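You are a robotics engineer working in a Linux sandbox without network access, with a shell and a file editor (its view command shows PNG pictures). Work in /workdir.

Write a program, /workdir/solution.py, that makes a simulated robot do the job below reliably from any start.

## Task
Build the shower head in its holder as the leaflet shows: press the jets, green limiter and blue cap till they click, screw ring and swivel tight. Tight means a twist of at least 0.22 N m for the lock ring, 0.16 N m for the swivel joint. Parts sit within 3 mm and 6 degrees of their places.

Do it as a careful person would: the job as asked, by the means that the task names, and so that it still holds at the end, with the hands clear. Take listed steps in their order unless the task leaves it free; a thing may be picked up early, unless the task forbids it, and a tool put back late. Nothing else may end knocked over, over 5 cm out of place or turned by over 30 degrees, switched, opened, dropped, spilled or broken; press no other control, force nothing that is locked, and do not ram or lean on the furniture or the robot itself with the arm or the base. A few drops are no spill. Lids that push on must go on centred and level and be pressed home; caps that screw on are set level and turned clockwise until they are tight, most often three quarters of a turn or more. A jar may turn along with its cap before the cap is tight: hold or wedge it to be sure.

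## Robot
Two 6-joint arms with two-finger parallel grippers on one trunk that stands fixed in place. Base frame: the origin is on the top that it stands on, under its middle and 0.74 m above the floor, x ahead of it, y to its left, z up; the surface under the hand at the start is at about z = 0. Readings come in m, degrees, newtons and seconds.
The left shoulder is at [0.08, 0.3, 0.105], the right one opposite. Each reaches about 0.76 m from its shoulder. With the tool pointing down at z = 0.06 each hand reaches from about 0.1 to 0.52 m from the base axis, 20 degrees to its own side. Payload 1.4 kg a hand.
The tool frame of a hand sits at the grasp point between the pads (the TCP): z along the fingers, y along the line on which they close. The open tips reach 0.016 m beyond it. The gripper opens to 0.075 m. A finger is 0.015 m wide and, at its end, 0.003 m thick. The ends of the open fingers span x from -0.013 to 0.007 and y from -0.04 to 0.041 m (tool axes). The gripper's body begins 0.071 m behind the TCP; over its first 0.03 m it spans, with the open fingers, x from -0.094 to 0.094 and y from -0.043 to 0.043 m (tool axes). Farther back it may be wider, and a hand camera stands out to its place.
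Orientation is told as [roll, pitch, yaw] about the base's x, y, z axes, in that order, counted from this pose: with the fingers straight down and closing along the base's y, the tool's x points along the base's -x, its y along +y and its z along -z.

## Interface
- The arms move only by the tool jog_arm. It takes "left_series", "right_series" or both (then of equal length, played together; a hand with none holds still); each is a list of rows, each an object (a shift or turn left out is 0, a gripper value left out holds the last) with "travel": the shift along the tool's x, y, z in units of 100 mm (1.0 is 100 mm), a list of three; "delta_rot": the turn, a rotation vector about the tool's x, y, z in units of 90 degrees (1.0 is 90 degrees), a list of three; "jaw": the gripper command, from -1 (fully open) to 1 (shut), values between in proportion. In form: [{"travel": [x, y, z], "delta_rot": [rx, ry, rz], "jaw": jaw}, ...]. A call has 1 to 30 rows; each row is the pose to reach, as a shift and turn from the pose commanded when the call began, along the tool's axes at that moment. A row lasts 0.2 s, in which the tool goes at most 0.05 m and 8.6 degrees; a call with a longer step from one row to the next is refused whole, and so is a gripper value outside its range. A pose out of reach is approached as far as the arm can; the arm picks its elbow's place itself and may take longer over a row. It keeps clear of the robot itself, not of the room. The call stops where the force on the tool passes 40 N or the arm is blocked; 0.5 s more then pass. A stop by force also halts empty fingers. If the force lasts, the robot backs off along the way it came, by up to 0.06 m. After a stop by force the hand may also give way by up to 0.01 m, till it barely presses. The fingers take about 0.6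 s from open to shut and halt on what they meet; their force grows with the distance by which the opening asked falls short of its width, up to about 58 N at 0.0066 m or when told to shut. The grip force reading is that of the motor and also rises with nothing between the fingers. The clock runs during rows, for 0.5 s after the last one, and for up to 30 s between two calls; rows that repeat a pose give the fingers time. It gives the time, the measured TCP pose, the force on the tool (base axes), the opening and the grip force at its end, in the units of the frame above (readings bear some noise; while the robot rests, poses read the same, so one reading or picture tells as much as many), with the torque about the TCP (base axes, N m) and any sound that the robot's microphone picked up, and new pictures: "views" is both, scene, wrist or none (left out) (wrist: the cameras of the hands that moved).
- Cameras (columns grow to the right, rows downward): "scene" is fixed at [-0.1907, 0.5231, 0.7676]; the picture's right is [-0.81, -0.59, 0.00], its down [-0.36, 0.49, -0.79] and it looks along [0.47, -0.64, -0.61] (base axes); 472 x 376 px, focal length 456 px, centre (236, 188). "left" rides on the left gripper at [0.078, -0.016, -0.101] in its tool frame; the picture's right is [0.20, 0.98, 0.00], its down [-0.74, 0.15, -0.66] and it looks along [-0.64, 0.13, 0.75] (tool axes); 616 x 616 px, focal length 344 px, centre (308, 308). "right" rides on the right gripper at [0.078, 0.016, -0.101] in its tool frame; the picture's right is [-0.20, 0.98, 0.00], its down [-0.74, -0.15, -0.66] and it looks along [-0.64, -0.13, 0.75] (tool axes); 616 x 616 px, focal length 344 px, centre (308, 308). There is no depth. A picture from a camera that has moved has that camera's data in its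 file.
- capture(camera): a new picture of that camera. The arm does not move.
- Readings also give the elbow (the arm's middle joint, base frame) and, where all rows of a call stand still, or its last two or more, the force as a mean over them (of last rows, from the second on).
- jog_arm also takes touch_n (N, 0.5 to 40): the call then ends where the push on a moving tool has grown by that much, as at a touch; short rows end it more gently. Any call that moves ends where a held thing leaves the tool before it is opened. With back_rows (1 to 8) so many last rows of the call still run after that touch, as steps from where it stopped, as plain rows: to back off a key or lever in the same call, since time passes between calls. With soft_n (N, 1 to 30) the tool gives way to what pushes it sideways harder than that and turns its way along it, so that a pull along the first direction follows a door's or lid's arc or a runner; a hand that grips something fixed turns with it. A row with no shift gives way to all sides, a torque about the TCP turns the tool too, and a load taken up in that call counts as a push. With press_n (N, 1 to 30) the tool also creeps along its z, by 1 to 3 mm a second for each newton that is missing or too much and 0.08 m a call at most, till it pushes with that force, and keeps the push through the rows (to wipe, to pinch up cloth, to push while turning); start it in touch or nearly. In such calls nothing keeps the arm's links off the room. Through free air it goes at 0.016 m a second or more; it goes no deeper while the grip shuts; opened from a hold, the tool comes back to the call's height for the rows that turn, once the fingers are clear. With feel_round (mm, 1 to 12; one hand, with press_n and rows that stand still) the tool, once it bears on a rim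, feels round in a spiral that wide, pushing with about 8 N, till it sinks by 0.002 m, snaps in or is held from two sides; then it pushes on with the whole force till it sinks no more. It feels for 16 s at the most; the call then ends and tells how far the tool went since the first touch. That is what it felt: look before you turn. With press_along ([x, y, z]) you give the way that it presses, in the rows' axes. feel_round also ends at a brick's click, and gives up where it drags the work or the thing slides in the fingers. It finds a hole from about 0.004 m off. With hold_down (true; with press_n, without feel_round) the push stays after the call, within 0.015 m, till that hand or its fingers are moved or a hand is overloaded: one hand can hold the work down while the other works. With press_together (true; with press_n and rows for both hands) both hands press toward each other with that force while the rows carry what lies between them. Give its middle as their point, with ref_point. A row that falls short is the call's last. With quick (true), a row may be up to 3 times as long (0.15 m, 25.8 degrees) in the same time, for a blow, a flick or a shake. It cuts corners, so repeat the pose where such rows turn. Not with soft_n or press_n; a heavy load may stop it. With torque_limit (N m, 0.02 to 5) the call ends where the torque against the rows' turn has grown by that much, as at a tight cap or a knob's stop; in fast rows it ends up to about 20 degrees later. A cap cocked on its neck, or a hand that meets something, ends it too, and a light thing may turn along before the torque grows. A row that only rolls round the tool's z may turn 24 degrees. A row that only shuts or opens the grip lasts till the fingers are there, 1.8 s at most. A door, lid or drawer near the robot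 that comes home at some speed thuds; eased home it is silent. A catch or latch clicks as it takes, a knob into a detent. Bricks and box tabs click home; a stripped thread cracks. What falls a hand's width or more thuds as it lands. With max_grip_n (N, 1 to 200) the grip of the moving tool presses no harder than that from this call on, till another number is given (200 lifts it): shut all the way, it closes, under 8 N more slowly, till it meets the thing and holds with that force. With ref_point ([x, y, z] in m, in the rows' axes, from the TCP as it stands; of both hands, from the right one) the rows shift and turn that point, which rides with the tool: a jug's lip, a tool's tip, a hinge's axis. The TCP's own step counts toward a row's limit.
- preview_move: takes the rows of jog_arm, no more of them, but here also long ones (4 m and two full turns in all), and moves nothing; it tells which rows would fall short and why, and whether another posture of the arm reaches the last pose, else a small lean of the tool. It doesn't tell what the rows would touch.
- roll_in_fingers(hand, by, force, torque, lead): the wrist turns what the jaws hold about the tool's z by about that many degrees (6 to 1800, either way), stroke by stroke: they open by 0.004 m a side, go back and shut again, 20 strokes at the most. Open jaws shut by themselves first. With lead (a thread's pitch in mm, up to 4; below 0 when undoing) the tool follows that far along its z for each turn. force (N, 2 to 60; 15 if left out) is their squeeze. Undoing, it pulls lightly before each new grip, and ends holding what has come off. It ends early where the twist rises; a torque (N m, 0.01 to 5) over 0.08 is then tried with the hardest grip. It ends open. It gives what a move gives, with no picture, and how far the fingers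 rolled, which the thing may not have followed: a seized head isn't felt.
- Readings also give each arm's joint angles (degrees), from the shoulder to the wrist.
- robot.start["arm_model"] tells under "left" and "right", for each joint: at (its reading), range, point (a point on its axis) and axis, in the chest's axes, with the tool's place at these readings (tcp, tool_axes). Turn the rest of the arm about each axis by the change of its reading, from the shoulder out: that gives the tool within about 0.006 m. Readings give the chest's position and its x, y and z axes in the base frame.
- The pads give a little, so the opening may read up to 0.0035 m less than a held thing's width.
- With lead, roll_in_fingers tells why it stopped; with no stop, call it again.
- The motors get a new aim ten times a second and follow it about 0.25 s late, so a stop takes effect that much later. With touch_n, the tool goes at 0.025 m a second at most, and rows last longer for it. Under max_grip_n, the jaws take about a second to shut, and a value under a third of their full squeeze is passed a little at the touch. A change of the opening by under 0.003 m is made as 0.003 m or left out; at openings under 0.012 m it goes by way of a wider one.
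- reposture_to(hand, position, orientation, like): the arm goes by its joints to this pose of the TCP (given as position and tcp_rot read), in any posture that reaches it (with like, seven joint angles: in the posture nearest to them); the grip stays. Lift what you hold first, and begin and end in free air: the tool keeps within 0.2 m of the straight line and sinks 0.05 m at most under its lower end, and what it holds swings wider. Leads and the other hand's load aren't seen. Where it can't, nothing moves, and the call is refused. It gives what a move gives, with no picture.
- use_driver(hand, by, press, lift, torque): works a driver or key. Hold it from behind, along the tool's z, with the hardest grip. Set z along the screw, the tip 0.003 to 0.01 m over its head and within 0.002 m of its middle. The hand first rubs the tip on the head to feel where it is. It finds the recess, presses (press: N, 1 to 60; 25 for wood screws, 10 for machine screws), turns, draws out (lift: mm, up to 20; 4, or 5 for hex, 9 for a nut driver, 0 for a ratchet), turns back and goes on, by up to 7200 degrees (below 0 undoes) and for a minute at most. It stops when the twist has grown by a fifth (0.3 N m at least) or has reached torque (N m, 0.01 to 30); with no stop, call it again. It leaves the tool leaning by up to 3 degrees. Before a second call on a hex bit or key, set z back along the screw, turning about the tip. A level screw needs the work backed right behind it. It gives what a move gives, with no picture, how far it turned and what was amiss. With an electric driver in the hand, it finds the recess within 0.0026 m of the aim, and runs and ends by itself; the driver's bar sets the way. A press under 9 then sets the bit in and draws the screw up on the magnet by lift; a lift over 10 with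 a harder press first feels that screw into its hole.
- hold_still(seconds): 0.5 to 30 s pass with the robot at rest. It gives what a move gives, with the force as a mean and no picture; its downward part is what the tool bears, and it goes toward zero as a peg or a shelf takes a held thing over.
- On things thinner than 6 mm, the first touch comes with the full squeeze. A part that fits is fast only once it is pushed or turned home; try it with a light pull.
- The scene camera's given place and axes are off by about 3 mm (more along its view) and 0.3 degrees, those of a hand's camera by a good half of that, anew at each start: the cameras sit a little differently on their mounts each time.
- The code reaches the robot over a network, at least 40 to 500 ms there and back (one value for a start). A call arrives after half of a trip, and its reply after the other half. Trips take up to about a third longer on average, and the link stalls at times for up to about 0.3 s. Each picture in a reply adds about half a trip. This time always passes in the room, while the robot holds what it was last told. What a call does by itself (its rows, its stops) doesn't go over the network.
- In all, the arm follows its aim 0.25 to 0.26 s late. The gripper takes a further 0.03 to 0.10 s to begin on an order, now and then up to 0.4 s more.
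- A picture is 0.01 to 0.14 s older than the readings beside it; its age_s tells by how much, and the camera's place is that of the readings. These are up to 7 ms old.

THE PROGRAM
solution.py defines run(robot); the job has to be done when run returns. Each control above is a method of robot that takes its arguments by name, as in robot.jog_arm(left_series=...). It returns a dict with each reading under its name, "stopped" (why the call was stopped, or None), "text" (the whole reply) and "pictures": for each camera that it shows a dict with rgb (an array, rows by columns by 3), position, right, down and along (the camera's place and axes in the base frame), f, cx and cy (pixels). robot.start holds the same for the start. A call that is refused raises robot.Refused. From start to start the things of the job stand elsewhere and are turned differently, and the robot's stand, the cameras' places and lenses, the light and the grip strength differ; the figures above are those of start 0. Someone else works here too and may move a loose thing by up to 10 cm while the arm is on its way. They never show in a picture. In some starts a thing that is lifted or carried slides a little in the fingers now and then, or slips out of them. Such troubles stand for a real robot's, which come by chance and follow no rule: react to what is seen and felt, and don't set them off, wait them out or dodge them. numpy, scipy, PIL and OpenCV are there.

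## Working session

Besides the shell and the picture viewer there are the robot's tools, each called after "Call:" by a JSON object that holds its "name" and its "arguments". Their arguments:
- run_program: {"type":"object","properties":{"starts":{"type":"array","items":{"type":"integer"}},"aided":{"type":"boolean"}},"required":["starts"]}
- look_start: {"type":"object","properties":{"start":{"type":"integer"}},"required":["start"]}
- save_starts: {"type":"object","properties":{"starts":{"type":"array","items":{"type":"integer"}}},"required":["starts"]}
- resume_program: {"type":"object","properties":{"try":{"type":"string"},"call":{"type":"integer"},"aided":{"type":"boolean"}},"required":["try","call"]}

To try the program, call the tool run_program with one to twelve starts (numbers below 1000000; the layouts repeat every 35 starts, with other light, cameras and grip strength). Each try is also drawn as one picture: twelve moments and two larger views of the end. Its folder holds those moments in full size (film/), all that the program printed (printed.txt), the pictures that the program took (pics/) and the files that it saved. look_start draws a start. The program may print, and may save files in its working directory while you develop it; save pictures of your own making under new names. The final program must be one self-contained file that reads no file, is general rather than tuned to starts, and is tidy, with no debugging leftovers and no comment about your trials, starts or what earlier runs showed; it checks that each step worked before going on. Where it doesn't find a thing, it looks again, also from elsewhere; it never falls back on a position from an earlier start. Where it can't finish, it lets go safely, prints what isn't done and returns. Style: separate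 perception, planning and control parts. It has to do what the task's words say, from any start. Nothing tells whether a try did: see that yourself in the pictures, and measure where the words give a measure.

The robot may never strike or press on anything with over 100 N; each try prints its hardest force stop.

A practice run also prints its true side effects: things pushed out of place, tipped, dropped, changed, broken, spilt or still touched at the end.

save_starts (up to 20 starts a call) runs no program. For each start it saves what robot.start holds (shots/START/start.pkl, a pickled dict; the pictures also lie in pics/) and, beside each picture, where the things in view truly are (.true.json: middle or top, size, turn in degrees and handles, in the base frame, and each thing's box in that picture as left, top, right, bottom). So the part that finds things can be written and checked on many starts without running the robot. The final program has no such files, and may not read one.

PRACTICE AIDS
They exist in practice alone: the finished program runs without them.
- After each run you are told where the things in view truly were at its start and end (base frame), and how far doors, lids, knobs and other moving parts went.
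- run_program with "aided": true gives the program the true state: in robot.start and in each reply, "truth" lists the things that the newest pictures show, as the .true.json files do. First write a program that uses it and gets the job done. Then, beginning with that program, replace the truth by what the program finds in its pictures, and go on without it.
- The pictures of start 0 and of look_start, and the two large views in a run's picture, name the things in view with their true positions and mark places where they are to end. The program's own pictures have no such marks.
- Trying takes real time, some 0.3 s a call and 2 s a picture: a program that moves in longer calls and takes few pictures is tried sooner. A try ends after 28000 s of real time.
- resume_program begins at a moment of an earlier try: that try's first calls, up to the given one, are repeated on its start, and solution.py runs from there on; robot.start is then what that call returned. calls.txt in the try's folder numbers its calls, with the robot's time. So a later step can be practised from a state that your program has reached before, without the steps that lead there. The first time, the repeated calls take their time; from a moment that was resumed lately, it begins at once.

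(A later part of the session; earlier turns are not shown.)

```bash
cd /workdir && cat src/j_fit.py src/e_scene.py; cat dev/trace.py
```

```text
# =============================================================================
# Control: putting a part in
# =============================================================================

class Fitting:
    """One step of the leaflet, from the moment that a hand holds the part.

    mark is the plate's pose as the hand has last seen it; held and yaw tell how the hand comes at the part.
    """

    def __init__(self, hand, step):
        self.hand, self.step, self.scene, self.planner = hand, step, hand.scene, hand.planner
        self.mark, self.entry, self.held = self.scene.holder @ self.scene.plate, None, None
        self.offset, self.yaw, self.height = np.zeros(3), 0.0, step.free
        self.part = Thing(step.kind, self.mark @ shift(step.spot + UP * step.home))
        self.hover = self.planner.hover_height(step)
        self.left = self.fast = False

    def part_pose(self, height, turn=0.0):
        return stance(carry(self.mark, self.step.spot) + self.offset + UP * height, self.yaw + turn)

    def tool_pose(self, height, turn=0.0):
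        return self.part_pose(height, turn) @ inverse(self.held)

    def foot(self):
        """Where the foot of the held part is, from the middle of its place at the level of the bench."""
        return (self.hand.pose @ self.held)[:3, 3] - carry(self.mark, self.step.spot)

    def plan_on(self, held, entry):
        self.held, self.entry, self.offset = held, entry, np.zeros(3)
        self.yaw = entry.yaw + wrapped(bearing(self.mark[:, 0]) - bearing(self.scene.holder[:, 0]))

    # ---- looking

    def sight_mark(self, picture):
        """Finds the plate, which has some play in the holder, by what the part is to be lined up with."""
        seen = self.hand.calibrate(picture)
        holder, doubt = (self.scene.holder, picture.doubt(self.scene.holder)) if seen is None else (seen, 0)
        body, at = self.step.guide
        guide = Estimate(body, holder @ self.scene.plate @ at, spread((0.6, 0.6, 0.1), (0.05, 0.05, 0.6)) + doubt)
        found = guide.refine(picture, [screen for screen in self.hand.screens()[1:] if screen[0] is not body], 0.4)
        if not found and seen is None:
            return
        top = UP * max(self.step.mouth - at[2, 3], 0)
        place = carry(guide.pose, top) - UP * at[2, 3] - top
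        self.mark = stance(place, bearing((guide.pose if body is PLATE else holder @ self.scene.plate)[:, 0]))
        if found and seen is not None and body in (PLATE, STEM):
            plate = inverse(stance(holder[:3, 3], bearing(holder[:, 0]))) @ self.mark
            self.scene.plate = between(self.scene.plate, stance(plate[:3, 3] * (1, 1, 0), bearing(plate[:, 0])), 0.5)

    def look_from_near(self, tool, body, pose, shunned=()):
        """A picture of a body on the holder from near a tool pose."""
        joints = self.planner.vantage(self.hand, tool, body, pose, shunned)
        self.hand.travel(self.hand.joints_for(tool) if joints is None else joints)
        picture = self.hand.picture()
        if self.hand.load:
            self.hand.watch_load(picture)
        self.sight_mark(picture)
        return picture

    def in_place(self):
        """Looks whether the part sits in its place, fast or not, and notes how high."""
        step, hand, tried = self.step, self.hand, []
        if self.part not in self.scene.built:
            self.scene.built.append(self.part)
        for _ in range(3):
            picture = self.look_from_near(hand.pose, step.kind.body, self.part.pose, tried)
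            tried.append(hand.joints)
            expected = self.mark @ shift(step.spot + UP * (step.home if self.fast else self.height))
            part = Estimate(step.kind.body, expected, spread((0.7, 0.7, 2.5), (1, 1, 2)))
            screens = [screen for screen in self.scene.screens() if screen[0] is not part.body]
            if part.refine(picture, screens, 0.3 if step.kind.chrome else 0.45) and part.match.count > 20:
                self.height = (part.pose - self.mark)[2, 3]
                if step.home - 2.5 * MM < self.height < (step.home if self.fast else step.free) + 2.5 * MM:
                    return True
        self.scene.built.remove(self.part)
        return False

    # ---- putting in

    def line_up(self):
        """Carries the part over its place and measures both."""
        hand, (body, at) = self.hand, self.step.guide
        for count in range(4):
            entry = self.planner.entry(hand, self.step, hand.load.pose)
            if not entry:
                raise Trouble(f"the {self.step.kind.name} can't be put in as it is held")
            self.plan_on(hand.load.pose, entry)
            if count == 0:
                self.look_from_near(self.tool_pose(self.hover), body, self.mark @ at)
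                continue
            hand.travel(hand.joints_for(self.tool_pose(self.hover)))
            hand.watch_load(hand.picture())
            if tilt_of(hand.pose @ hand.load.pose) < 4:
                break
        self.plan_on(hand.load.pose, self.entry)

    def enter(self):
        """Dips the part at its place and around it till it passes the rim."""
        hand, step = self.hand, self.step
        depth = min(6 * MM, step.mouth - step.free + 2 * MM)
        rings = [radius * MM * out for radius, count in ((0, 3), (1.1, 6), (2.2, 10))
                 for out in spokes(np.arange(count) * math.tau / count)]
        hand.move_straight(self.tool_pose(step.mouth + 9 * MM))
        trailing = np.zeros(3)
        for aside in rings:
            self.offset = aside - trailing
            hand.glide_down(self.tool_pose(step.mouth - depth), depth + 5 * MM)
            foot = self.foot()
            if foot[2] < step.mouth - min(3.2 * MM, step.mouth - step.free - 1.2 * MM) or self.clicked():
                self.offset = foot * (1, 1, 0)
                return
            trailing = trailing + 0.5 * (foot - aside) * (1, 1, 0)
            if length(trailing) > 5 * MM:
                break
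        self.offset = np.zeros(3)
        raise Trouble(f"the {step.kind.name} doesn't go in")

    def lower(self):
        """Slides the part down as far as it goes freely."""
        hand, step = self.hand, self.step
        if self.foot()[2] > step.free + 6 * MM:
            hand.move_straight(self.tool_pose(step.free + 4 * MM))
        for depth, turn in ((2, 0), (4, 3), (4, -3), (6, 0)):
            if self.foot()[2] < step.free + 1.2 * MM:
                return
            hand.send(hand.aims_for([hand.joints_for(self.tool_pose(step.free - depth * MM, turn))] * 2))
        if self.foot()[2] > step.free + 2.5 * MM:
            raise Trouble(f"the {step.kind.name} sticks on its way down")

    def leave(self):
        """Opens the fingers and goes up till they are clear of the part."""
        hand, step = self.hand, self.step
        hand.let_go()
        self.left = True
        hand.rise(UP * (self.hover - step.home + (0.01 if step.spot.any() else -0.01)))

    def put_in(self):
        step = self.step
        self.line_up()
        self.hand.sounds.clear()
        self.enter()
        self.lower()
        if step.fixing == "snap":
            self.push(range(9, 25, 3))
        elif step.fixing == "screw":
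            self.turn(self.foot()[2], self.entry.stroke)
        self.leave()
        self.fast = step.fixing == "rest" or (step.fixing == "snap" and self.clicked())

    # ---- making fast

    def come_down(self, way):
        """Brings the empty hand down to the part in its place, for holding or for pressing it."""
        hand = self.hand
        hold, entry = self.planner.best_hold(hand, self.step, way)
        hand.opening = hold.width and opened(hold.width)
        self.plan_on(hold.pose, entry)
        above = self.tool_pose(self.height + 0.025)
        hand.travel(hand.joints_for(above))
        picture, kind = hand.picture(), self.step.kind
        self.sight_mark(picture)
        part = Estimate(kind.body, self.part_pose(self.height), spread((1, 1, 1), (0.5, 0.5, 1)))
        if part.refine(picture, [screen for screen in self.scene.screens() if screen[0] is not kind.body]):
            self.mark = shift((part.pose - self.part_pose(self.height))[:3, 3]) @ self.mark
        hand.move_straight(self.tool_pose(self.height + 0.008))
        hand.approach(self.tool_pose(self.height))

    def secure(self):
        if self.step.fixing == "screw":
            self.screw()
        else:
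            self.press_from_above()

    def clicked(self):
        return any("snap" in sound or "click" in sound for sound in self.hand.sounds)

    def push(self, forces):
        """Pushes straight down, harder each time, till the part clicks."""
        hand = self.hand
        joints, point = hand.joints, carry(self.mark, self.step.spot) + UP * self.step.free
        for force in forces:
            if self.clicked() or not hand.send([hand.pushing(joints, point, -UP * force)] * 2):
                break

    def press_from_above(self):
        """Presses the part with the tips of the shut fingers."""
        hand = self.hand
        self.come_down(pressing)
        hand.glide_down(self.tool_pose(self.height - 6 * MM), 0.006)
        self.push(range(12, 37, 4))
        hand.relax()
        hand.rise(UP * 0.03)
        hand.grip(opened(self.step.kind.grip_width))
        self.fast = self.clicked()

    def screw(self):
        """Turns the part clockwise, stroke by stroke, till it is tight."""
        hand, step = self.hand, self.step
        self.come_down(holding)
        total = 0.0
        while total < 2200:
            hand.shut_on(Load(step.kind, self.held, step.kind.grip_width))
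            self.offset = self.foot() * (1, 1, 0)
            turned, self.fast = self.turn(self.foot()[2], self.entry.stroke)
            if self.fast:
                return self.leave()
            total += turned
            self.height, self.offset = max(self.height - PITCH * turned / 360, step.home), np.zeros(3)
            hand.let_go()
            hand.follow([hand.joints_for(self.tool_pose(self.height + 3 * MM, -back)) for back in np.r_[turned:0:-10, 0]])
            hand.approach(self.tool_pose(self.height), 0.003)
        raise Trouble(f"the {step.kind.name} doesn't get tight")

    def turn(self, height, stroke):
        """One stroke under a light push; gives how far the hand turned and whether the part is tight."""
        hand = self.hand

        def aims(turns):
            goals = [hand.joints_for(self.tool_pose(height - PITCH * turn / 360, -turn)) for turn in turns]
            return [hand.pushing(aim, self.part_pose(height)[:3, 3], -3 * UP) for aim in hand.aims_for(goals)]

        def turned():
            return wrapped(self.yaw - bearing((hand.pose @ self.held)[:, 0]))

        if hand.send(aims(range(5, stroke + 1, 5)), torque_limit=0.17):
            return turned(), False
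        self.offset, twists = self.foot() * (1, 1, 0), []
        for turn in np.arange(turned() + 2, stroke + 6, 2):
            hand.send(aims([turn]) * 2)
            twists.append(hand.torque[2])
            if twists[-1] > self.step.twist + 0.23:
                return turned(), True
            if len(twists) > 5 and max(twists[-4:]) < 0.15:
                break
        return max(turned(), 10), len(twists) > 8 and np.median(twists[-8:]) > self.step.twist + 0.1
class Scene:
    """What is known of the bench: the holder with what is built on it, the leaflet, and the loose parts.

    upset holds the kinds of which a part may have fallen over.
    """

    CELL = 0.015

    def __init__(self):
        self.holder = self.leaflet = self.cells = self.unseen = None
        self.loose, self.built, self.upset, self.palettes, self.plate = [], [], set(), {}, np.eye(4)
        self.leaflet_doubt = spread((12, 12, 0.1), (0.1, 0.1, 2))

    def settle(self, holder, leaflet):
        """Takes the fixtures' poses, and lays a grid of cells over the bench."""
        self.holder = holder if carry(inverse(holder), leaflet[:3, 3])[0] > 0 else holder @ about(UP, 180)
        self.leaflet = leaflet
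        xs, ys = np.meshgrid(*(np.arange(low, high, self.CELL) for low, high in zip(BENCH_LOW, BENCH_HIGH)))
        self.cells = carry(self.holder, np.c_[xs.ravel(), ys.ravel(), np.zeros(xs.size)])
        self.unseen = np.ones(xs.shape, bool)

    def masks(self, picture):
        if picture.camera not in self.palettes:
            self.palettes[picture.camera] = Palette(picture)
        if picture.masks is None:
            picture.masks = self.palettes[picture.camera].masks(picture)
        return picture.masks

    def screens(self):
        """The bodies that may hide something, with their poses."""
        return [(HOLDER, self.holder), (LEAFLET, self.leaflet), *((part.kind.body, part.pose) for part in self.built)]

    def fixtures(self):
        """The solids of everything that isn't loose, with their poses."""
        return [(HOLDER_HULL + WALLS, self.holder), (LEAFLET.solids, self.leaflet),
                *((part.kind.hull, part.pose) for part in self.built)]

    def over_bench(self, points, margin=0.0):
        flat = carry(inverse(self.holder), points)[..., :2]
        return ((flat > BENCH_LOW + margin) & (flat < BENCH_HIGH - margin)).all(-1)

    def in_sight(self, eye, spots, balls, held=()):
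        """Whether spots of the bench can be seen past the fixtures, the robot and what it holds."""
        clear = self.over_bench(spots) & (spots[:, 2] < 2 * self.CELL)
        for solids, pose in self.fixtures() + [(thing.kind.hull, thing.pose) for thing in held]:
            back = inverse(pose)
            clear[clear] = ~blocked(solids, carry(back, eye), carry(back, spots[clear]), 4 * MM)
        rays, offsets = spots[clear] - eye, balls[:, :3] - eye
        along = (rays / np.linalg.norm(rays, axis=1, keepdims=True)) @ offsets.T
        clear[clear] = ((offsets ** 2).sum(1) - along.clip(0) ** 2 > (balls[:, 3] + 6 * MM) ** 2).all(1)
        return clear

    def clear_view(self, picture, balls, held):
        """The mask of the pixels that show the bench or what lies loose on it."""
        columns, rows = picture.size // 4
        spots = picture.on_level(np.stack(np.meshgrid(range(columns), range(rows)), -1).reshape(-1, 2) * 4 + 1.5)
        clear = self.in_sight(picture.pose[:3, 3], spots, balls, held).reshape(rows, columns)
        return cv2.resize(clear.astype(np.uint8), picture.size, interpolation=cv2.INTER_NEAREST) & ~picture.covered

    def cells_shown(self, picture, camera, balls, held=()):
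        """Which cells of the bench such a picture shows well, all round, from a camera pose."""
        points = carry(inverse(camera), self.cells)
        shown = picture.shows(points) & (np.linalg.norm(points, axis=1) < min(0.62, 2.4 * camera[2, 3]))
        shown[shown] = self.in_sight(camera[:3, 3], self.cells[shown], balls, held)
        return cv2.erode(shown.reshape(self.unseen.shape).astype(np.uint8), np.ones((3, 3), np.uint8)) > 0

    def refine_leaflet(self, picture):
        match = locate(picture, LEAFLET, self.leaflet, self.leaflet_doubt + picture.doubt(self.leaflet))
        if match.quality > 0.45 and match.count > 40:
            information = np.linalg.inv(np.eye(6) + match.information @ picture.doubt(self.leaflet)) @ match.information
            seen = picture.pose @ match.pose
            self.leaflet = stance(seen[:3, 3] * (1, 1, 0), bearing(seen[:, 0]))
            self.leaflet_doubt = np.linalg.inv(np.linalg.inv(self.leaflet_doubt) + information)

    def update(self, picture, balls, held=()):
        """Forgets the parts whose places the picture shows bare, and notes the parts that it shows."""
        masks, clear = self.masks(picture), self.clear_view(picture, balls, held)
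        self.unseen &= ~self.cells_shown(picture, picture.pose, balls, held)
        for thing in self.loose[:]:
            if self.share(picture, thing, "bench", clear) > 0.75:
                self.loose.remove(thing)
        for colour in dict.fromkeys(kind.colour for kind in KINDS):
            mask = masks[colour] & clear
            if colour == "pale":
                mask = cv2.morphologyEx(mask, cv2.MORPH_OPEN, np.ones((3, 3), np.uint8))
                mask = cv2.morphologyEx(mask, cv2.MORPH_CLOSE, np.ones((5, 5), np.uint8))
            choices = [(kind, rest) for kind in KINDS if kind.colour == colour
                       for rest in (kind.rests if kind in self.upset else kind.usual_rests)]
            for pixels in blobs(mask, 60 if colour == "pale" else 20):
                thing = Patch(picture, pixels, clear).explain(choices, self.screens())
                if thing and thing.merit > 1:
                    self.note(thing)

    def share(self, picture, thing, colour, clear):
        """The share of a thing's outline that has this colour; nothing if too little of it is in view."""
        if carry(inverse(picture.pose), thing.place)[2] < 0.03:
            return 0.0
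        outline = silhouette(picture, thing.kind, thing.pose)
        inside = (fill_hull(np.zeros(clear.shape, np.uint8), outline) & clear) > 0
        if inside.sum() < max(0.4 * cv2.contourArea(cv2.convexHull(outline.astype(np.float32))), 25):
            return 0.0
        return self.masks(picture)[colour][inside].mean()

    def note(self, thing):
        """Adds a sighting unless a better one holds its place. A piece of a large part may look like a small one."""
        rivals = [other for other in self.loose if other.kind.colour == thing.kind.colour
                  and length(other.place - thing.place) < max(0.8 * (other.kind.radius + thing.kind.radius), 0.024)]
        if all(thing.merit > 0.8 * other.merit * (other.kind.radius / thing.kind.radius) ** 1.5 for other in rivals):
            if thing.kind.reversible and any(other.pose[:3, 2] @ thing.pose[:3, 2] < -0.5 for other in rivals):
                thing.pose = thing.pose @ about(Y, 180, thing.kind.middle)
            self.loose = [other for other in self.loose if other not in rivals] + [thing]

    def forget(self, thing):
        self.loose = [other for other in self.loose if other is not thing]

    def of_kind(self, kind):
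        return [thing for thing in self.loose if thing.kind is kind]
"""dev-only tracing around the real program"""
exec(open('/workdir/dev/harness.py').read())
import builtins,traceback,functools
_log=open('log.txt','w')
def print(*a,**k): builtins.print(*a,**k,file=_log,flush=True)
class Rec:
    def __init__(s,robot,first=0):
        s._r=robot; s.start=robot.start; s.Refused=robot.Refused; s.n=first; s.truth=[]; s.f=open('calls.pkl','wb'); s.keep('start',{},robot.start)
    def keep(s,name,kw,r):
        d=dict(r); d['pictures']={c:{**p,'rgb':cv2.imencode('.png',p['rgb'],[cv2.IMWRITE_PNG_COMPRESSION,1])[1]} for c,p in (r.get('pictures') or {}).items()}
        pickle.dump((s.n,name,kw,d),s.f); s.f.flush(); s.last=r
        if r.get('pictures') and 'truth' in r: s.truth=r['truth']
        e=extra(r) if name in('jog_arm','reposture_to') else ''
        if e and e!='heard: snap' and 'torque grew' not in e: print(f'      #{s.n} !! {e[:230]}')
    def __getattr__(s,name):
        if name.startswith('__'): raise AttributeError(name)
        def call(**kw):
            try: r=getattr(s._r,name)(**kw)
            except s.Refused as e:
                pickle.dump((s.n+.5,name,kw,{'refused':str(e),'pictures':{},'text':''}),s.f); print(f'      #{s.n} !! refused {name} {e}'); raise
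            s.n+=1; s.keep(name,kw,r); return r
        return call
REC=None; JOB=None
def V(v,n=1): return '('+' '.join(f'{x:.{n}f}' for x in v)+')'
def after(cls,name,fn):
    old=getattr(cls,name)
    @functools.wraps(old)
    def new(self,*a,**k):
        t=time.process_time(); r=old(self,*a,**k); s=fn(self,r,*a,**k); t=time.process_time()-t
        if s: print(f'#{REC.n} {name} {s}'+(f' [{t:.0f}s]' if t>3 else ''))
        return r
    setattr(cls,name,new)
def tr(kind,place,r=.03):
    T=[t for t in REC.truth if KIND.get(t['name']) is kind and length(np.array(t['centre'][:2])-place[:2])<r]
    return ' '.join(f"T{V(carry(inverse(JOB.scene.holder),np.array(t['centre']))*1e3,0)}/{t.get('tilt')}" for t in T[:2])
def hp(p): return V(carry(inverse(JOB.scene.holder),p)*1e3,0)
def held_s(h): return f'{V(h[:3,3]*1e3)} ax{V(h[:2,2]*57.3)}'
QUAL=[]
_locate=locate
def locate(*a,**k): m=_locate(*a,**k); QUAL.append(m); return m
def q(i=-1): return f'q{QUAL[i].quality:.2f}/{QUAL[i].count}'
after(Scene,'settle',lambda s,r,*a:f'holder {V(s.holder[:2,3]*1e3,0)} {bearing(s.holder[:,0]):.1f} leaflet {hp(s.leaflet[:3,3])}')
after(Hand,'get_bearings',lambda s,r:f'{s.side} views {len(s.calibration.views)} off {V(np.degrees(s.calibration.values[:6]))} loose {len(s.scene.loose)}')
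after(Job,'search',lambda s,r,f,a,n:(f'{bool(r)} '+' '.join(f'{t.kind.name[:3]}{hp(t.place)}{t.merit:.0f}' for t in s.scene.loose)) if n!=14 else None)
after(Job,'plan',lambda s,r,st,*a:r[0] and f'{st.kind.name} {hp(r[0].thing.place)} tilt0 {tilt_of(r[0].thing.pose):.0f} by {r[0].arm.side} tilt {r[0].hold.tilt:.0f} w {r[0].hold.width*1e3:.0f} ease {r[0].ease:.1f} '+('direct' if r[1] is None else f'relay to {tilt_of(r[1]):.0f}'))
after(Planner,'haul',lambda s,r,t:r and f'{t.kind.name} {hp(t.place)} by {r.arm.side} lean {180-tilt_of(r.tool):.0f} ease {r.ease:.0f} way {hp(t.place+r.way)}')
after(Hand,'drag',lambda s,r,h:' '.join(f'{t.kind.name[:3]}{hp(t.place)}{t.merit:.0f}/{tilt_of(t.pose):.0f} {tr(t.kind,t.place,.15)}' for t in s.scene.of_kind(h.thing.kind)))
after(Hand,'hover_over',lambda s,r,g:'REPLAN' if r[0] is None else None)
after(Hand,'close_on',lambda s,r,*a:f'{held_s(s.load.pose)} {q()} w {s.width}')
def _wl(old):
    def new(s,p):
        h=s.load.pose; old(s,p); d=inverse(h)@s.load.pose
        print(f'#{REC.n}   load {held_s(s.load.pose)} d{V((s.load.pose-h)[:3,3]*1e3)} {angle_between(d[:3,2],UP):.1f}deg {q(-4)} {max(m.quality for m in QUAL[-3:]):.2f} w {s.width}')
    return new
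Hand.watch_load=_wl(Hand.watch_load)
after(Hand,'put_down',lambda s,r,p:f'{hp(p[:3,3])} now '+' '.join(f'{t.kind.name[:3]}{hp(t.place)}{t.merit:.0f}/{tilt_of(t.pose):.0f} {tr(t.kind,t.place)}' for t in s.scene.loose if length(t.place-p[:3,3])<.06))
after(Fitting,'line_up',lambda s,r:f'yaw {wrapped(s.yaw-bearing(s.mark[:3,3]-s.hand.linkage.root)):.0f} stroke {s.entry.stroke} ease {s.entry.ease:.1f}')
PECKS=[]; FIT=[None]
def _enter(old):
    def new(s):
        PECKS.clear(); FIT[0]=s
        try: old(s)
        finally: FIT[0]=None; print(f'#{REC.n} enter',*PECKS)
    return new
Fitting.enter=_enter(Fitting.enter)
after(Arm,'glide_down',lambda s,r,*a:FIT[0] and PECKS.append(V((FIT[0].foot()-UP*FIT[0].step.mouth)*1e3)))
after(Fitting,'lower',lambda s,r:f'{V((s.foot()-UP*s.step.free)*1e3)}' if abs(s.foot()[2]-s.step.free)>.0012 else None)
after(Fitting,'push',lambda s,r,f:f'{s.clicked()} F {s.hand.reply[s.hand.side+"_contact_force"]} {V((s.foot()-UP*s.step.home)*1e3)}')
TW=[]
_note=Arm.note
def _n(s,r): _note(s,r); TW.append(s.torque[2])
Arm.note=_n
def _turn(old):
    def new(s,*a):
        TW.clear(); r=old(s,*a); print(f'#{REC.n}   turn {r[0]:.0f} {r[1]} {V((s.foot()-UP*s.step.home)*1e3)} w {s.hand.width} T {V(TW,2)}'); return r
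    return new
Fitting.turn=_turn(Fitting.turn)
after(Fitting,'in_place',lambda s,r:f'{s.step.kind.name} {r} fast {s.fast} h {(s.height-s.step.home)*1e3:.1f} {q()} {tr(s.step.kind,carry(s.mark,s.step.spot),.02)}')
after(Fitting,'sight_mark',lambda s,r,p:f'holder {q(-2)} guide {q()} mark {V(carry(inverse(s.scene.holder),s.mark[:3,3])*1e3)} plate {V(s.scene.plate[:2,3]*1e3)} {bearing(s.scene.plate[:,0]):.1f}')
after(Fitting,'come_down',lambda s,r,*a:f'tilt {180-tilt_of(s.held):.0f} stroke {s.entry.stroke} {q()} mark {V(carry(inverse(s.scene.holder),s.mark[:3,3])*1e3)}')
_run=run
def _init(old):
    def new(s,robot): global JOB; JOB=s; old(s,robot)
    return new
Job.__init__=_init(Job.__init__)
def run(robot):
    global REC
    REC=Rec(robot); t=time.process_time()
    try: _run(REC)
    except Exception: print(traceback.format_exc())
    print(f'cpu {time.process_time()-t:.0f}')
```

```bash
cd /workdir && cat src/b_models.py src/e_detect.py
```

```text
# =============================================================================
# Models: the shapes of the holder, the parts and the fingers (given in mm)
# =============================================================================

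# Points on edges, each with the edge's direction and the way out of the surface.
# contrast: +1 if the outside is brighter, -1 if darker, 0 if it can be either.
# rim: the point counts only where it lies on the body's outline.
Edges = namedtuple("Edges", "points tangents outwards contrast rim")


def edges_at(points, tangents, outwards, contrast, rim):
    count = len(points)
    return Edges(points * MM, np.broadcast_to(tangents, (count, 3)), np.broadcast_to(outwards, (count, 3)),
                 np.full(count, contrast), np.full(count, rim))


def joined(edge_sets):
    return Edges(*map(np.concatenate, zip(*edge_sets)))


def spokes(angles):
    return np.c_[np.cos(angles), np.sin(angles), np.zeros(len(angles))]


def circle(radius, height, centre=(0, 0), contrast=0, rim=False):
    count = 8 * round(1 + radius / 4)
    out = spokes((np.arange(count) + 0.5) * math.tau / count)
    return edges_at(out * radius + (*centre, height), np.cross(UP, out), out, contrast, rim)


def line(start, end, outward, contrast=0, rim=False, count=24):
    start, way = np.array(start, float), np.subtract(end, start)
    shares = np.linspace(0.07, 0.93, count)[:, None]
    return edges_at(start + shares * way, unit(way), np.array(outward, float), contrast, rim)


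def corners(half_x, half_y, height):
    return np.array([(half_x, half_y, height), (-half_x, half_y, height),
                     (-half_x, -half_y, height), (half_x, -half_y, height)], float)


def rectangle(half_x, half_y, height, contrast=0, rim=False):
    ends = corners(half_x, half_y, height)
    return joined(line(a, b, np.cross(unit(b - a), UP), contrast, rim) for a, b in zip(ends, np.roll(ends, -1, 0)))


def convex(*points):
    """The half-spaces (normals, limits) of the convex solid around some sets of points."""
    planes = np.unique(ConvexHull(np.vstack(points)).equations.round(7), axis=0)
    return planes[:, :3], -planes[:, 3] * MM


def cone(low, high, sides=24):
    """The solid between two polygons, each given as (distance to its sides, height).
    A flat one gets upright sides too, which keep it from growing wide with a margin."""
    out = spokes((np.arange(sides) + 0.5) * math.tau / sides) / math.cos(math.pi / sides)
    solids = [convex(out * low[0] + UP * low[1], out * high[0] + UP * high[1])]
    if abs(high[0] - low[0]) > high[1] - low[1]:
        widest = max(low[0], high[0])
        solids.append(cone((widest, low[1]), (widest, high[1]), sides))
    return tuple(map(np.concatenate, zip(*solids)))


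def block(half_x, half_y, bottom, top, centre=(0, 0)):
    return convex(corners(half_x, half_y, bottom) + (*centre, 0), corners(half_x, half_y, top) + (*centre, 0))


def blocked(solids, eye, points, margin=0.0):
    """Whether one of the solids lies on the way from the eye to each point."""
    hidden = np.zeros(len(points), bool)
    for normals, limits in solids:
        slack, rate = limits + margin - points @ normals.T, (eye - points) @ normals.T
        share = slack / np.where(np.abs(rate) < 1e-12, 1e-12, rate)
        hidden |= np.where(rate < 0, share, 0).max(1).clip(0) < np.where(rate >= 0, share, 1).min(1).clip(max=1)
    return hidden


class Body:
    """A shape as a camera sees it: fixed edges, a turned profile, and solids that hide things."""

    def __init__(self, edges=(), solids=(), profile=()):
        self.profile = np.array(profile, float).reshape(-1, 2)
        self.flanks = [(a, b) for a, b in zip(self.profile, self.profile[1:]) if b[1] > a[1]]
        self.edges = joined([*edges, *(circle(r, z, rim=True) for r, z in self.profile)])
        self.solids = [*solids, *(cone(a * (0.99, 1), b * (0.99, 1)) for a, b in self.flanks)]

    def outline(self, eye):
        """The edges with the limbs of the round flanks, seen from a point in the body's frame."""
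        found = [self.edges]
        for low, high in self.flanks:
            slope = (high[0] - low[0]) / (high[1] - low[1])
            cosine = (low[0] + slope * (eye[2] / MM - low[1])) / max(length(eye[:2]) / MM, 1e-6)
            count = round((high[1] - low[1]) / 1.6)
            if abs(cosine) < 0.98 and count > 1:
                for out in spokes(math.atan2(eye[1], eye[0]) + math.acos(cosine) * np.array([1, -1])):
                    found.append(line(out * low[0] + UP * low[1], out * high[0] + UP * high[1], out, 0, True, count))
        return joined(found)


BASE_EDGES = [rectangle(73.7, 89.7, 10.5, 1, rim=True), *(circle(4, 13.4, at[:2], -1) for at in corners(55, 82, 0))]
PLATE_EDGES = [rectangle(60, 60, 20, -1), circle(13.85, 20), *(circle(9.76, 20, at[:2], 1) for at in corners(34, 34, 0))]
STEM_EDGES = [circle(6.3, 94), circle(9.15, 94)]
STEM_PROFILE = [(13.7, 20), (13.7, 33.6), (9.9, 33.6), (9.9, 93)]
HOLDER_SOLIDS = [block(73.7, 89.7, 0, 10.5), block(60, 60, 10.5, 20), block(72, 40, 10.5, 17), block(40, 72, 10.5, 17)]

HOLDER = Body(BASE_EDGES + PLATE_EDGES + STEM_EDGES, HOLDER_SOLIDS, STEM_PROFILE)
PLATE = Body(PLATE_EDGES + STEM_EDGES, HOLDER_SOLIDS, STEM_PROFILE)
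STEM = Body(STEM_EDGES, HOLDER_SOLIDS, STEM_PROFILE)
HOLDER_HULL = [*HOLDER_SOLIDS, cone((13.7, 20), (13.7, 33.6), 8), cone((10, 33.6), (10, 94), 12)]

# The holder is bolted to the bench, and its x points to the leaflet and the wall behind that.
BENCH_LOW, BENCH_HIGH = np.array([-0.44, -0.67]), np.array([0.38, 0.66])
WALLS = [block(100, 1500, 0, 1500, (500, 0)), block(1500, 100, 0, 1500, (0, -780))]


def leaflet_body():
    """The sheet on its wedge; it faces along -x."""
    low, high, half = np.array([-96, 0, 5]), np.array([52, 0, 261]), 210 * Y
    slant = unit(high - low)
    edges = [line(low - half, low + half, -slant, -1, count=40), line(high - half, high + half, slant, -1, count=40),
             line(low - half, high - half, -Y, -1), line(low + half, high + half, Y, -1)]
    sheet = [low - half, low + half, high - half, high + half]
    return Body(edges, [convex(sheet, corners(96, 209.5, 0), corners(1, 209.5, 259) + 56 * X)])


LEAFLET = leaflet_body()


def finger_point(side, width, finger, x, out, z):
    """A point of a finger (+1 or -1), counted outward from its inner face, in the tool's frame."""
    return np.array([x, finger * (1 if side == "right" else -1) * (width / MM / 2 + out), z])


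FINGER_LINES = {
    1: [((6.2, 2.6, 16.7), (6.05, 7.4, -9.5), 1), ((6.05, 7.7, -11.3), (5.6, 24.9, -51.4), 1),
        ((-7.4, -0.35, 11.9), (-44, 2.1, -27.4), -1), ((-6, 0.1, 14.2), (5.1, 0.1, 14.7), -1)],
    -1: [((5.6, 2.7, 16.45), (5.8, 6.9, -8.3), 1), ((5.9, 6.4, -8.9), (6.3, 21.9, -47.2), 1),
         ((-7.2, -0.45, 14.3), (-44, 1.5, -27.7), -1), ((-6, 0.05, 16), (5.1, 0.1, 16.2), -1)]}
FINGER_PIECES = [
    [(6, 0, 16.3), (-6, 0, 16.3), (6, 2.8, 16.3), (6, 7.4, -10), (6, 0, -10), (-29, 0, -10)],
    [(6, 7.4, -10), (6, 0, -10), (-29, 0, -10), (6, 26, -52), (6, 26, -69), (6, 0, -69), (-84, 2, -69)]]


def fingers_body(side, width):
    return Body([line(finger_point(side, width, finger, *start), finger_point(side, width, finger, *end),
                      finger_point(side, 0, finger, 0, out, 0), 1, count=8 + round(abs(end[2] - start[2]) / 3))
                 for finger, lines in FINGER_LINES.items() for start, end, out in lines])


def shell_body():
    eaves, neck = corners(60, 60, 15.5), corners(12.5, 12.5, 37)
    ridges = [line(low, high, unit(np.cross(low, UP))) for low, high in zip(eaves, neck)]
    return Body([circle(10.65, 47.8), circle(18.7, 47.8), rectangle(60, 60, 15.5), rectangle(60, 60, 0, rim=True), *ridges],
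                [block(59.8, 59.8, 0, 15.5), cone((59.8, 15.5), (12.3, 37), 4)], [(18.9, 35), (18.9, 47.3)])


class Kind:
    """A sort of part. Its frame is at the middle of its foot.

    grip: the radius of the band by which it is put in, and the least height of the fingertips.
    waist: the radius and the height of a band by which it can be taken from below.
    tilts: how far its axis is from upright as it usually rests, and as it may rest after a fall.
    """

    def __init__(self, name, colour, body, grip, waist=None, tilts=((0,), ()), hull=None, chrome=False,
                 reversible=False):
        self.name, self.colour, self.body, self.chrome, self.reversible = name, colour, body, chrome, reversible
        self.grip_width, self.tip_height, self.waist = 2 * grip[0] * MM, grip[1] * MM, waist
        self.cloud = body.edges.points[ConvexHull(body.edges.points).vertices]
        self.height, self.radius = self.cloud[:, 2].max(), np.hypot(*self.cloud[:, :2].T).max()
        self.middle = UP * self.height / 2
        self.hull = hull or [cone((self.radius / MM, 0), (self.radius / MM, self.height / MM), 12)]
        self.usual_rests = [self.resting(tilt) for tilt in tilts[0]]
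        self.rests = self.usual_rests + [self.resting(tilt) for tilt in tilts[1]]
        self.releases = [self.resting(tilt_of(rest) + lean) for rest in self.rests[:2] for lean in (0, 16)]
        self.square = not len(body.profile) or self.radius > 1.2 * body.profile[:, 0].max() * MM

    def resting(self, tilt):
        """Its pose on the bench with its middle over the origin and its top tipped toward x."""
        tipped = about(Y, tilt) @ shift(-self.middle)
        return shift(-UP * carry(tipped, self.cloud)[:, 2].min()) @ tipped

    def settled(self, pose):
        """The pose that it takes, upright or on its side, when it is released in this one."""
        rest, middle = min(self.rests[:2], key=lambda rest: abs(tilt_of(rest) - tilt_of(pose))), carry(pose, self.middle)
        axis = carry(about(UP, bearing(pose[:, 2])), rest[:3, 2])
        return shift(UP * (carry(rest, self.middle) - middle)[2]) @ turning(pose[:3, 2], axis, middle) @ pose


JET_BODY = Body(profile=[(8.9, 0), (9.5, 0.7), (9.5, 7), (13.1, 7), (13.5, 7.4), (13.5, 8.6), (13.1, 9), (11, 9),
                         (11, 19), (10.2, 19.8)])
SPREADER_BODY = Body([circle(10.7, 14, contrast=1), circle(16, 14), circle(16, 3.3)],
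                     profile=[(40, 0), (40, 2.8), (16, 3.3), (16, 14)])
SHELL_BODY = shell_body()
RING_BODY = Body([circle(10.7, 0), circle(10.7, 12)],
                 profile=[(17.7, 0), (18.2, 0.7), (18.2, 11.3), (17.7, 12)])
LIMITER_BODY = Body([circle(2.75, 16, contrast=1)],
                    profile=[(5.4, 0), (6, 0.8), (6, 6.7), (8.7, 6.7), (8.7, 15), (7.7, 16)])
SWIVEL_BODY = Body([circle(11, 0), circle(8.1, 54), circle(15.6, 0), circle(14.4, 54)],
                   profile=[(16, 0.4), (16, 23.7), (14, 24), (13, 28), (12.4, 32.5), (9.5, 38), (9.5, 40),
                            (14.9, 40.5), (14.9, 53.5)])
FILTER_BODY = Body([circle(5.35, 0), circle(5.35, 21)], profile=[(7, 0), (7.7, 1), (7.7, 20), (7, 21)])
CAP_BODY = Body([circle(15.5, 0)], profile=[(17.9, 0), (18, 17), (17.6, 17.7)])

JET = Kind("jet", "teal", JET_BODY, (11, 12.7), (13.5, 7), ((0,), (104, 58, 180)))
SPREADER = Kind("spreader", "pale", SPREADER_BODY, (16, 5.5),
                hull=[cone((40, 0), (40, 3), 12), cone((16, 3), (16, 14), 12)])
SHELL = Kind("shell", "pale", SHELL_BODY, (19, 38),
             hull=[*SHELL_BODY.solids[:2], cone((19, 35), (19, 47.8), 12)], chrome=True)
RING = Kind("lock ring", "brass", RING_BODY, (18, 4.5), (18, 6), ((0,), (90,)), reversible=True)
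LIMITER = Kind("limiter", "green", LIMITER_BODY, (8.7, 9.3), (8.7, 8), ((0,), (90, 65, 180)))
SWIVEL = Kind("swivel", "pale", SWIVEL_BODY, (15, 39.5), (16, 12), ((0, 92), (180,)), chrome=True)
FILTER = Kind("filter", "orange", FILTER_BODY, (7.7, 13), (7.7, 8), ((0,), (90,)), reversible=True)
CAP = Kind("cap", "blue", CAP_BODY, (18, 6), (18, 7), ((0,), (90, 180)))
KINDS = [JET, SPREADER, SHELL, RING, LIMITER, SWIVEL, FILTER, CAP]


# The steps of the leaflet. Heights are those of the part's foot over the bench: at mouth it meets the rim
# that it has to pass, it drops freely down to free, and it is fast at home. guide is what it is lined up with.
# fixing is "rest", "snap" or "screw"; twist is what a screwed part must bear, in N m.
Step = namedtuple("Step", "kind spot mouth free home fixing twist guide")


def leaflet_step(kind, mouth, free, home, fixing, twist=0.0, guide=(STEM, 0), spot=(0, 0, 0)):
    return Step(kind, np.array(spot) * MM, mouth * MM, free * MM, home * MM, fixing, twist,
                (guide[0], shift(UP * guide[1] * MM)))


STEPS = [*(leaflet_step(JET, 20, 14, 13, "snap", guide=(PLATE, 0), spot=spot) for spot in corners(34, 34, 0)),
         leaflet_step(SPREADER, 94, 33.6, 33.6, "rest"),
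         leaflet_step(SHELL, 59, 20.3, 20.3, "rest"),
         leaflet_step(RING, 94, 73.5, 68, "screw", 0.22),
         leaflet_step(LIMITER, 94, 89, 88, "snap"),
         leaflet_step(SWIVEL, 104, 89, 84, "screw", 0.16, guide=(LIMITER_BODY, 88)),
         leaflet_step(FILTER, 138, 126.5, 126.5, "rest", guide=(SWIVEL_BODY, 84)),
         leaflet_step(CAP, 138, 134.3, 133.3, "snap", guide=(SWIVEL_BODY, 84))]
PITCH = 2 * MM
# =============================================================================
# Perception: finding the holder, the leaflet and the parts
# =============================================================================

class Palette:
    """Tells colours apart by how they differ from the bench top's, as one camera sees it."""

    TINTS = {"teal": (-0.8, 0.13), "green": (-0.75, -0.5), "blue": (-0.58, 0.7), "orange": (0.55, -0.6),
             "brass": (0.2, -0.9)}
    PALE = np.array([-0.4, 0.92])

    def __init__(self, picture):
        tints, light = self.measure(picture)
        spots = picture.on_level(np.argwhere(np.ones_like(light))[:, ::-1]).reshape(*light.shape, 3)
        ahead = (np.abs(spots[..., :2] - (0.33, 0)) < (0.3, 0.45)).all(2) & ~picture.covered
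        bright = tints[ahead & (light > np.percentile(light[ahead], 90) - 0.7)]
        warm = bright @ self.PALE < np.percentile(bright @ self.PALE, 35)
        self.bench = self.commonest(bright, np.median(bright[warm], axis=0))

    @staticmethod
    def measure(picture):
        logs = np.log(cv2.GaussianBlur(picture.rgb, (0, 0), 0.9) + 0.02)
        return logs[..., ::2] - logs[..., 1:2], logs[..., 1]

    @staticmethod
    def commonest(tints, near):
        for _ in range(3):
            weights = np.exp(-((tints - near) ** 2).sum(1) / (2 * 0.03 ** 2))
            near = (weights @ tints + 30 * near) / (weights.sum() + 30)
        return near

    def masks(self, picture):
        """A mask for each colour, for pale or grey things, and for the bare bench."""
        tints, _ = self.measure(picture)
        tints -= self.commonest(tints[::5, ::5][~picture.covered[::5, ::5]], self.bench)
        along = tints @ np.array([unit(tint) for tint in self.TINTS.values()], np.float32).T
        vivid = along.max(2) > 0.32
        masks = {name: vivid & (along.argmax(2) == index) for index, name in enumerate(self.TINTS)}
        plain = cv2.dilate(vivid.astype(np.uint8), np.ones((5, 5), np.uint8)) == 0
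        paleness = cv2.GaussianBlur(tints @ self.PALE, (0, 0), 0.8)
        return {**masks, "pale": plain & (paleness > 0.065), "bench": plain & (np.abs(paleness) < 0.065)}


def blobs(mask, least):
    """The pixels (column, row) of each patch of the mask, largest first."""
    count, labels, stats, _ = cv2.connectedComponentsWithStats(mask.astype(np.uint8))
    return [np.argwhere(labels == label)[:, ::-1] for label in sorted(range(1, count), key=lambda at: -stats[at, 4])[:12]
            if stats[label, 4] >= least]


def find_holder(picture, masks):
    """The holder's pose, but for a half turn, or None. Its brass stem gives it away."""
    best, doubt = None, spread((12, 12, 0.1), (0.1, 0.1, 8))
    for blob in blobs(masks["brass"] & ~picture.covered, 40)[:6]:
        place = picture.on_level(blob.mean(0), 0.057) * (1, 1, 0)
        for yaw in range(0, 180, 15) if length(place) < 0.9 else ():
            guess = stance(place, yaw)
            match = locate(picture, HOLDER, guess, doubt + picture.doubt(guess))
            if match.count > 120 and match.quality > (best.quality if best else 0.6):
                best = match
    if best:
        seen = picture.pose @ best.pose
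        return stance(seen[:3, 3] * (1, 1, 0), bearing(seen[:, 0]))


def find_leaflet(pictures, masks, holder):
    """The pose of the leaflet, which stands off one long side of the holder, or None."""
    edges = LEAFLET.edges
    inner, outer = edges.points - 6 * MM * edges.outwards, edges.points + 10 * MM * edges.outwards
    places = np.array(list(itertools.product(np.arange(0.19, 0.34, 0.008), np.arange(-0.2, 0.2, 0.008), [0])))
    papers = []
    for picture, mask in zip(pictures, masks):
        light = picture.lab[..., 0] / np.median(picture.lab[..., 0][mask["bench"] & ~picture.covered])
        papers.append(cv2.blur(mask["pale"] * np.clip(light * 2 - 1, 0, 1.2).astype(np.float32), (3, 3)))
    tried = []
    for side, yaw in itertools.product((0, 180), range(-10, 11, 2)):
        facing, scores = holder @ about(UP, side), 0
        for picture, paper in zip(pictures, papers):
            points = carry(about(UP, yaw), np.vstack([inner, outer])) + places[:, None]
            points = carry(inverse(picture.pose) @ facing, points)
            shown = picture.shows(points.reshape(-1, 3)).reshape(len(places), 2, -1).all(1)
            values = sampled(paper, picture.pixels(points)).reshape(len(places), 2, -1)
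            scores += (shown * (values[:, 0] - values[:, 1])).sum(1)
        tried.append((scores.max(), facing @ stance(places[scores.argmax()], yaw)))
    score, pose = max(tried, key=lambda entry: entry[0])
    return pose if score > 35 else None


class Thing:
    """A loose part; merit tells how well it has been seen."""

    def __init__(self, kind, pose, merit=0.0):
        self.kind, self.pose, self.merit = kind, pose, merit

    @property
    def place(self):
        return carry(self.pose, self.kind.middle)

    @property
    def upright(self):
        return self.pose[2, 2] > 0.9


def silhouette(picture, kind, pose):
    """The pixels around a part's own colour. The lower faces of chrome parts mirror the bench."""
    points = carry(pose, kind.body.edges.points if kind.chrome else kind.cloud)
    if kind.chrome:
        points = points[points[:, 2] > points[:, 2].min() + 0.31 * np.ptp(points[:, 2])]
    return picture.pixels(carry(inverse(picture.pose), points))


class Patch:
    """A patch of one colour in a picture, to be explained by a part on the bench."""

    def __init__(self, picture, pixels, clear):
        self.picture, pad = picture, 10 + np.ptp(pixels, axis=0).max() // 2
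        self.corner, end = np.maximum(pixels.min(0) - pad, 0), pixels.max(0) + pad
        self.clear = clear[self.corner[1]:end[1], self.corner[0]:end[0]]
        self.mask = self.drawn(pixels)
        self.area, self.middle = self.mask.sum(), self.centroid(self.mask)
        around = cv2.dilate(self.mask, np.ones((7, 7), np.uint8)) > self.mask
        self.whole = self.clear[around].mean() ** 3

    def drawn(self, pixels):
        return fill_hull(np.zeros(self.clear.shape, np.uint8), pixels - self.corner) & self.clear

    def centroid(self, mask):
        moments = cv2.moments(mask, True)
        return self.corner + np.array([moments["m10"], moments["m01"]]) / max(moments["m00"], 1)

    def overlap(self, kind, pose):
        """How well the part's outline covers the patch (0 to 1); nothing if most of it is hidden."""
        outline = silhouette(self.picture, kind, pose)
        mask = self.drawn(outline)
        if mask.sum() < 0.45 * cv2.contourArea(cv2.convexHull(outline.astype(np.float32))):
            return 0.0
        return (mask & self.mask).sum() / max((mask | self.mask).sum(), 1)

    def laid_over(self, kind, rest, yaw):
        """The pose of a resting part whose outline is centred on the patch."""
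        height = carry(rest, kind.middle)[2]
        target = self.picture.on_level(self.middle, height)
        pose = stance(target * (1, 1, 0), yaw) @ rest
        for _ in range(2):
            mask = self.drawn(silhouette(self.picture, kind, pose))
            if mask.any():
                pose = shift(target - self.picture.on_level(self.centroid(mask), height)) @ pose
        return pose

    def guesses(self, kind, rest):
        """Poses that may explain the patch."""
        expected = self.drawn(silhouette(self.picture, kind, self.laid_over(kind, rest, 0))).sum()
        if not 0.3 * expected < self.area < 2.2 * expected:
            return []
        yaws = range(0, 360, 12) if abs(rest[2, 2]) < 0.9 else range(0, 90, 9) if kind.square else (0,)
        poses = [self.laid_over(kind, rest, yaw) for yaw in yaws]
        overlaps = np.array([self.overlap(kind, pose) for pose in poses])
        best = np.argsort(-overlaps)[:3 if kind.square else 8]
        return [poses[index] for index in best if overlaps[index] > max(0.5, overlaps.max() - 0.15)]

    def explain(self, choices, screens):
        """The Thing that fits the patch best, of some kinds in some rests, or None."""
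        best, highest = None, 0.0
        for kind, guess in [(kind, pose) for kind, rest in choices for pose in self.guesses(kind, rest)]:
            match = locate(self.picture, kind.body, guess, on_bench(guess, 2, 7) + self.picture.doubt(guess), screens)
            pose = self.picture.pose @ match.pose
            overlap = self.overlap(kind, pose)
            score = overlap + 2 * match.quality
            if overlap > (0.6 if kind.chrome else 0.68) and match.quality > 0.3 and score > highest:
                best, highest = Thing(kind, pose, math.sqrt(self.area) * self.whole * overlap * match.quality), score
        return best


def on_bench(pose, millimetres, degrees):
    """The covariance of a pose that may have slid and turned on a level surface."""
    turn = np.kron(np.eye(2), pose[:3, :3])
    return turn.T @ spread((millimetres, millimetres, 0.2), (0.3, 0.3, degrees)) @ turn
```

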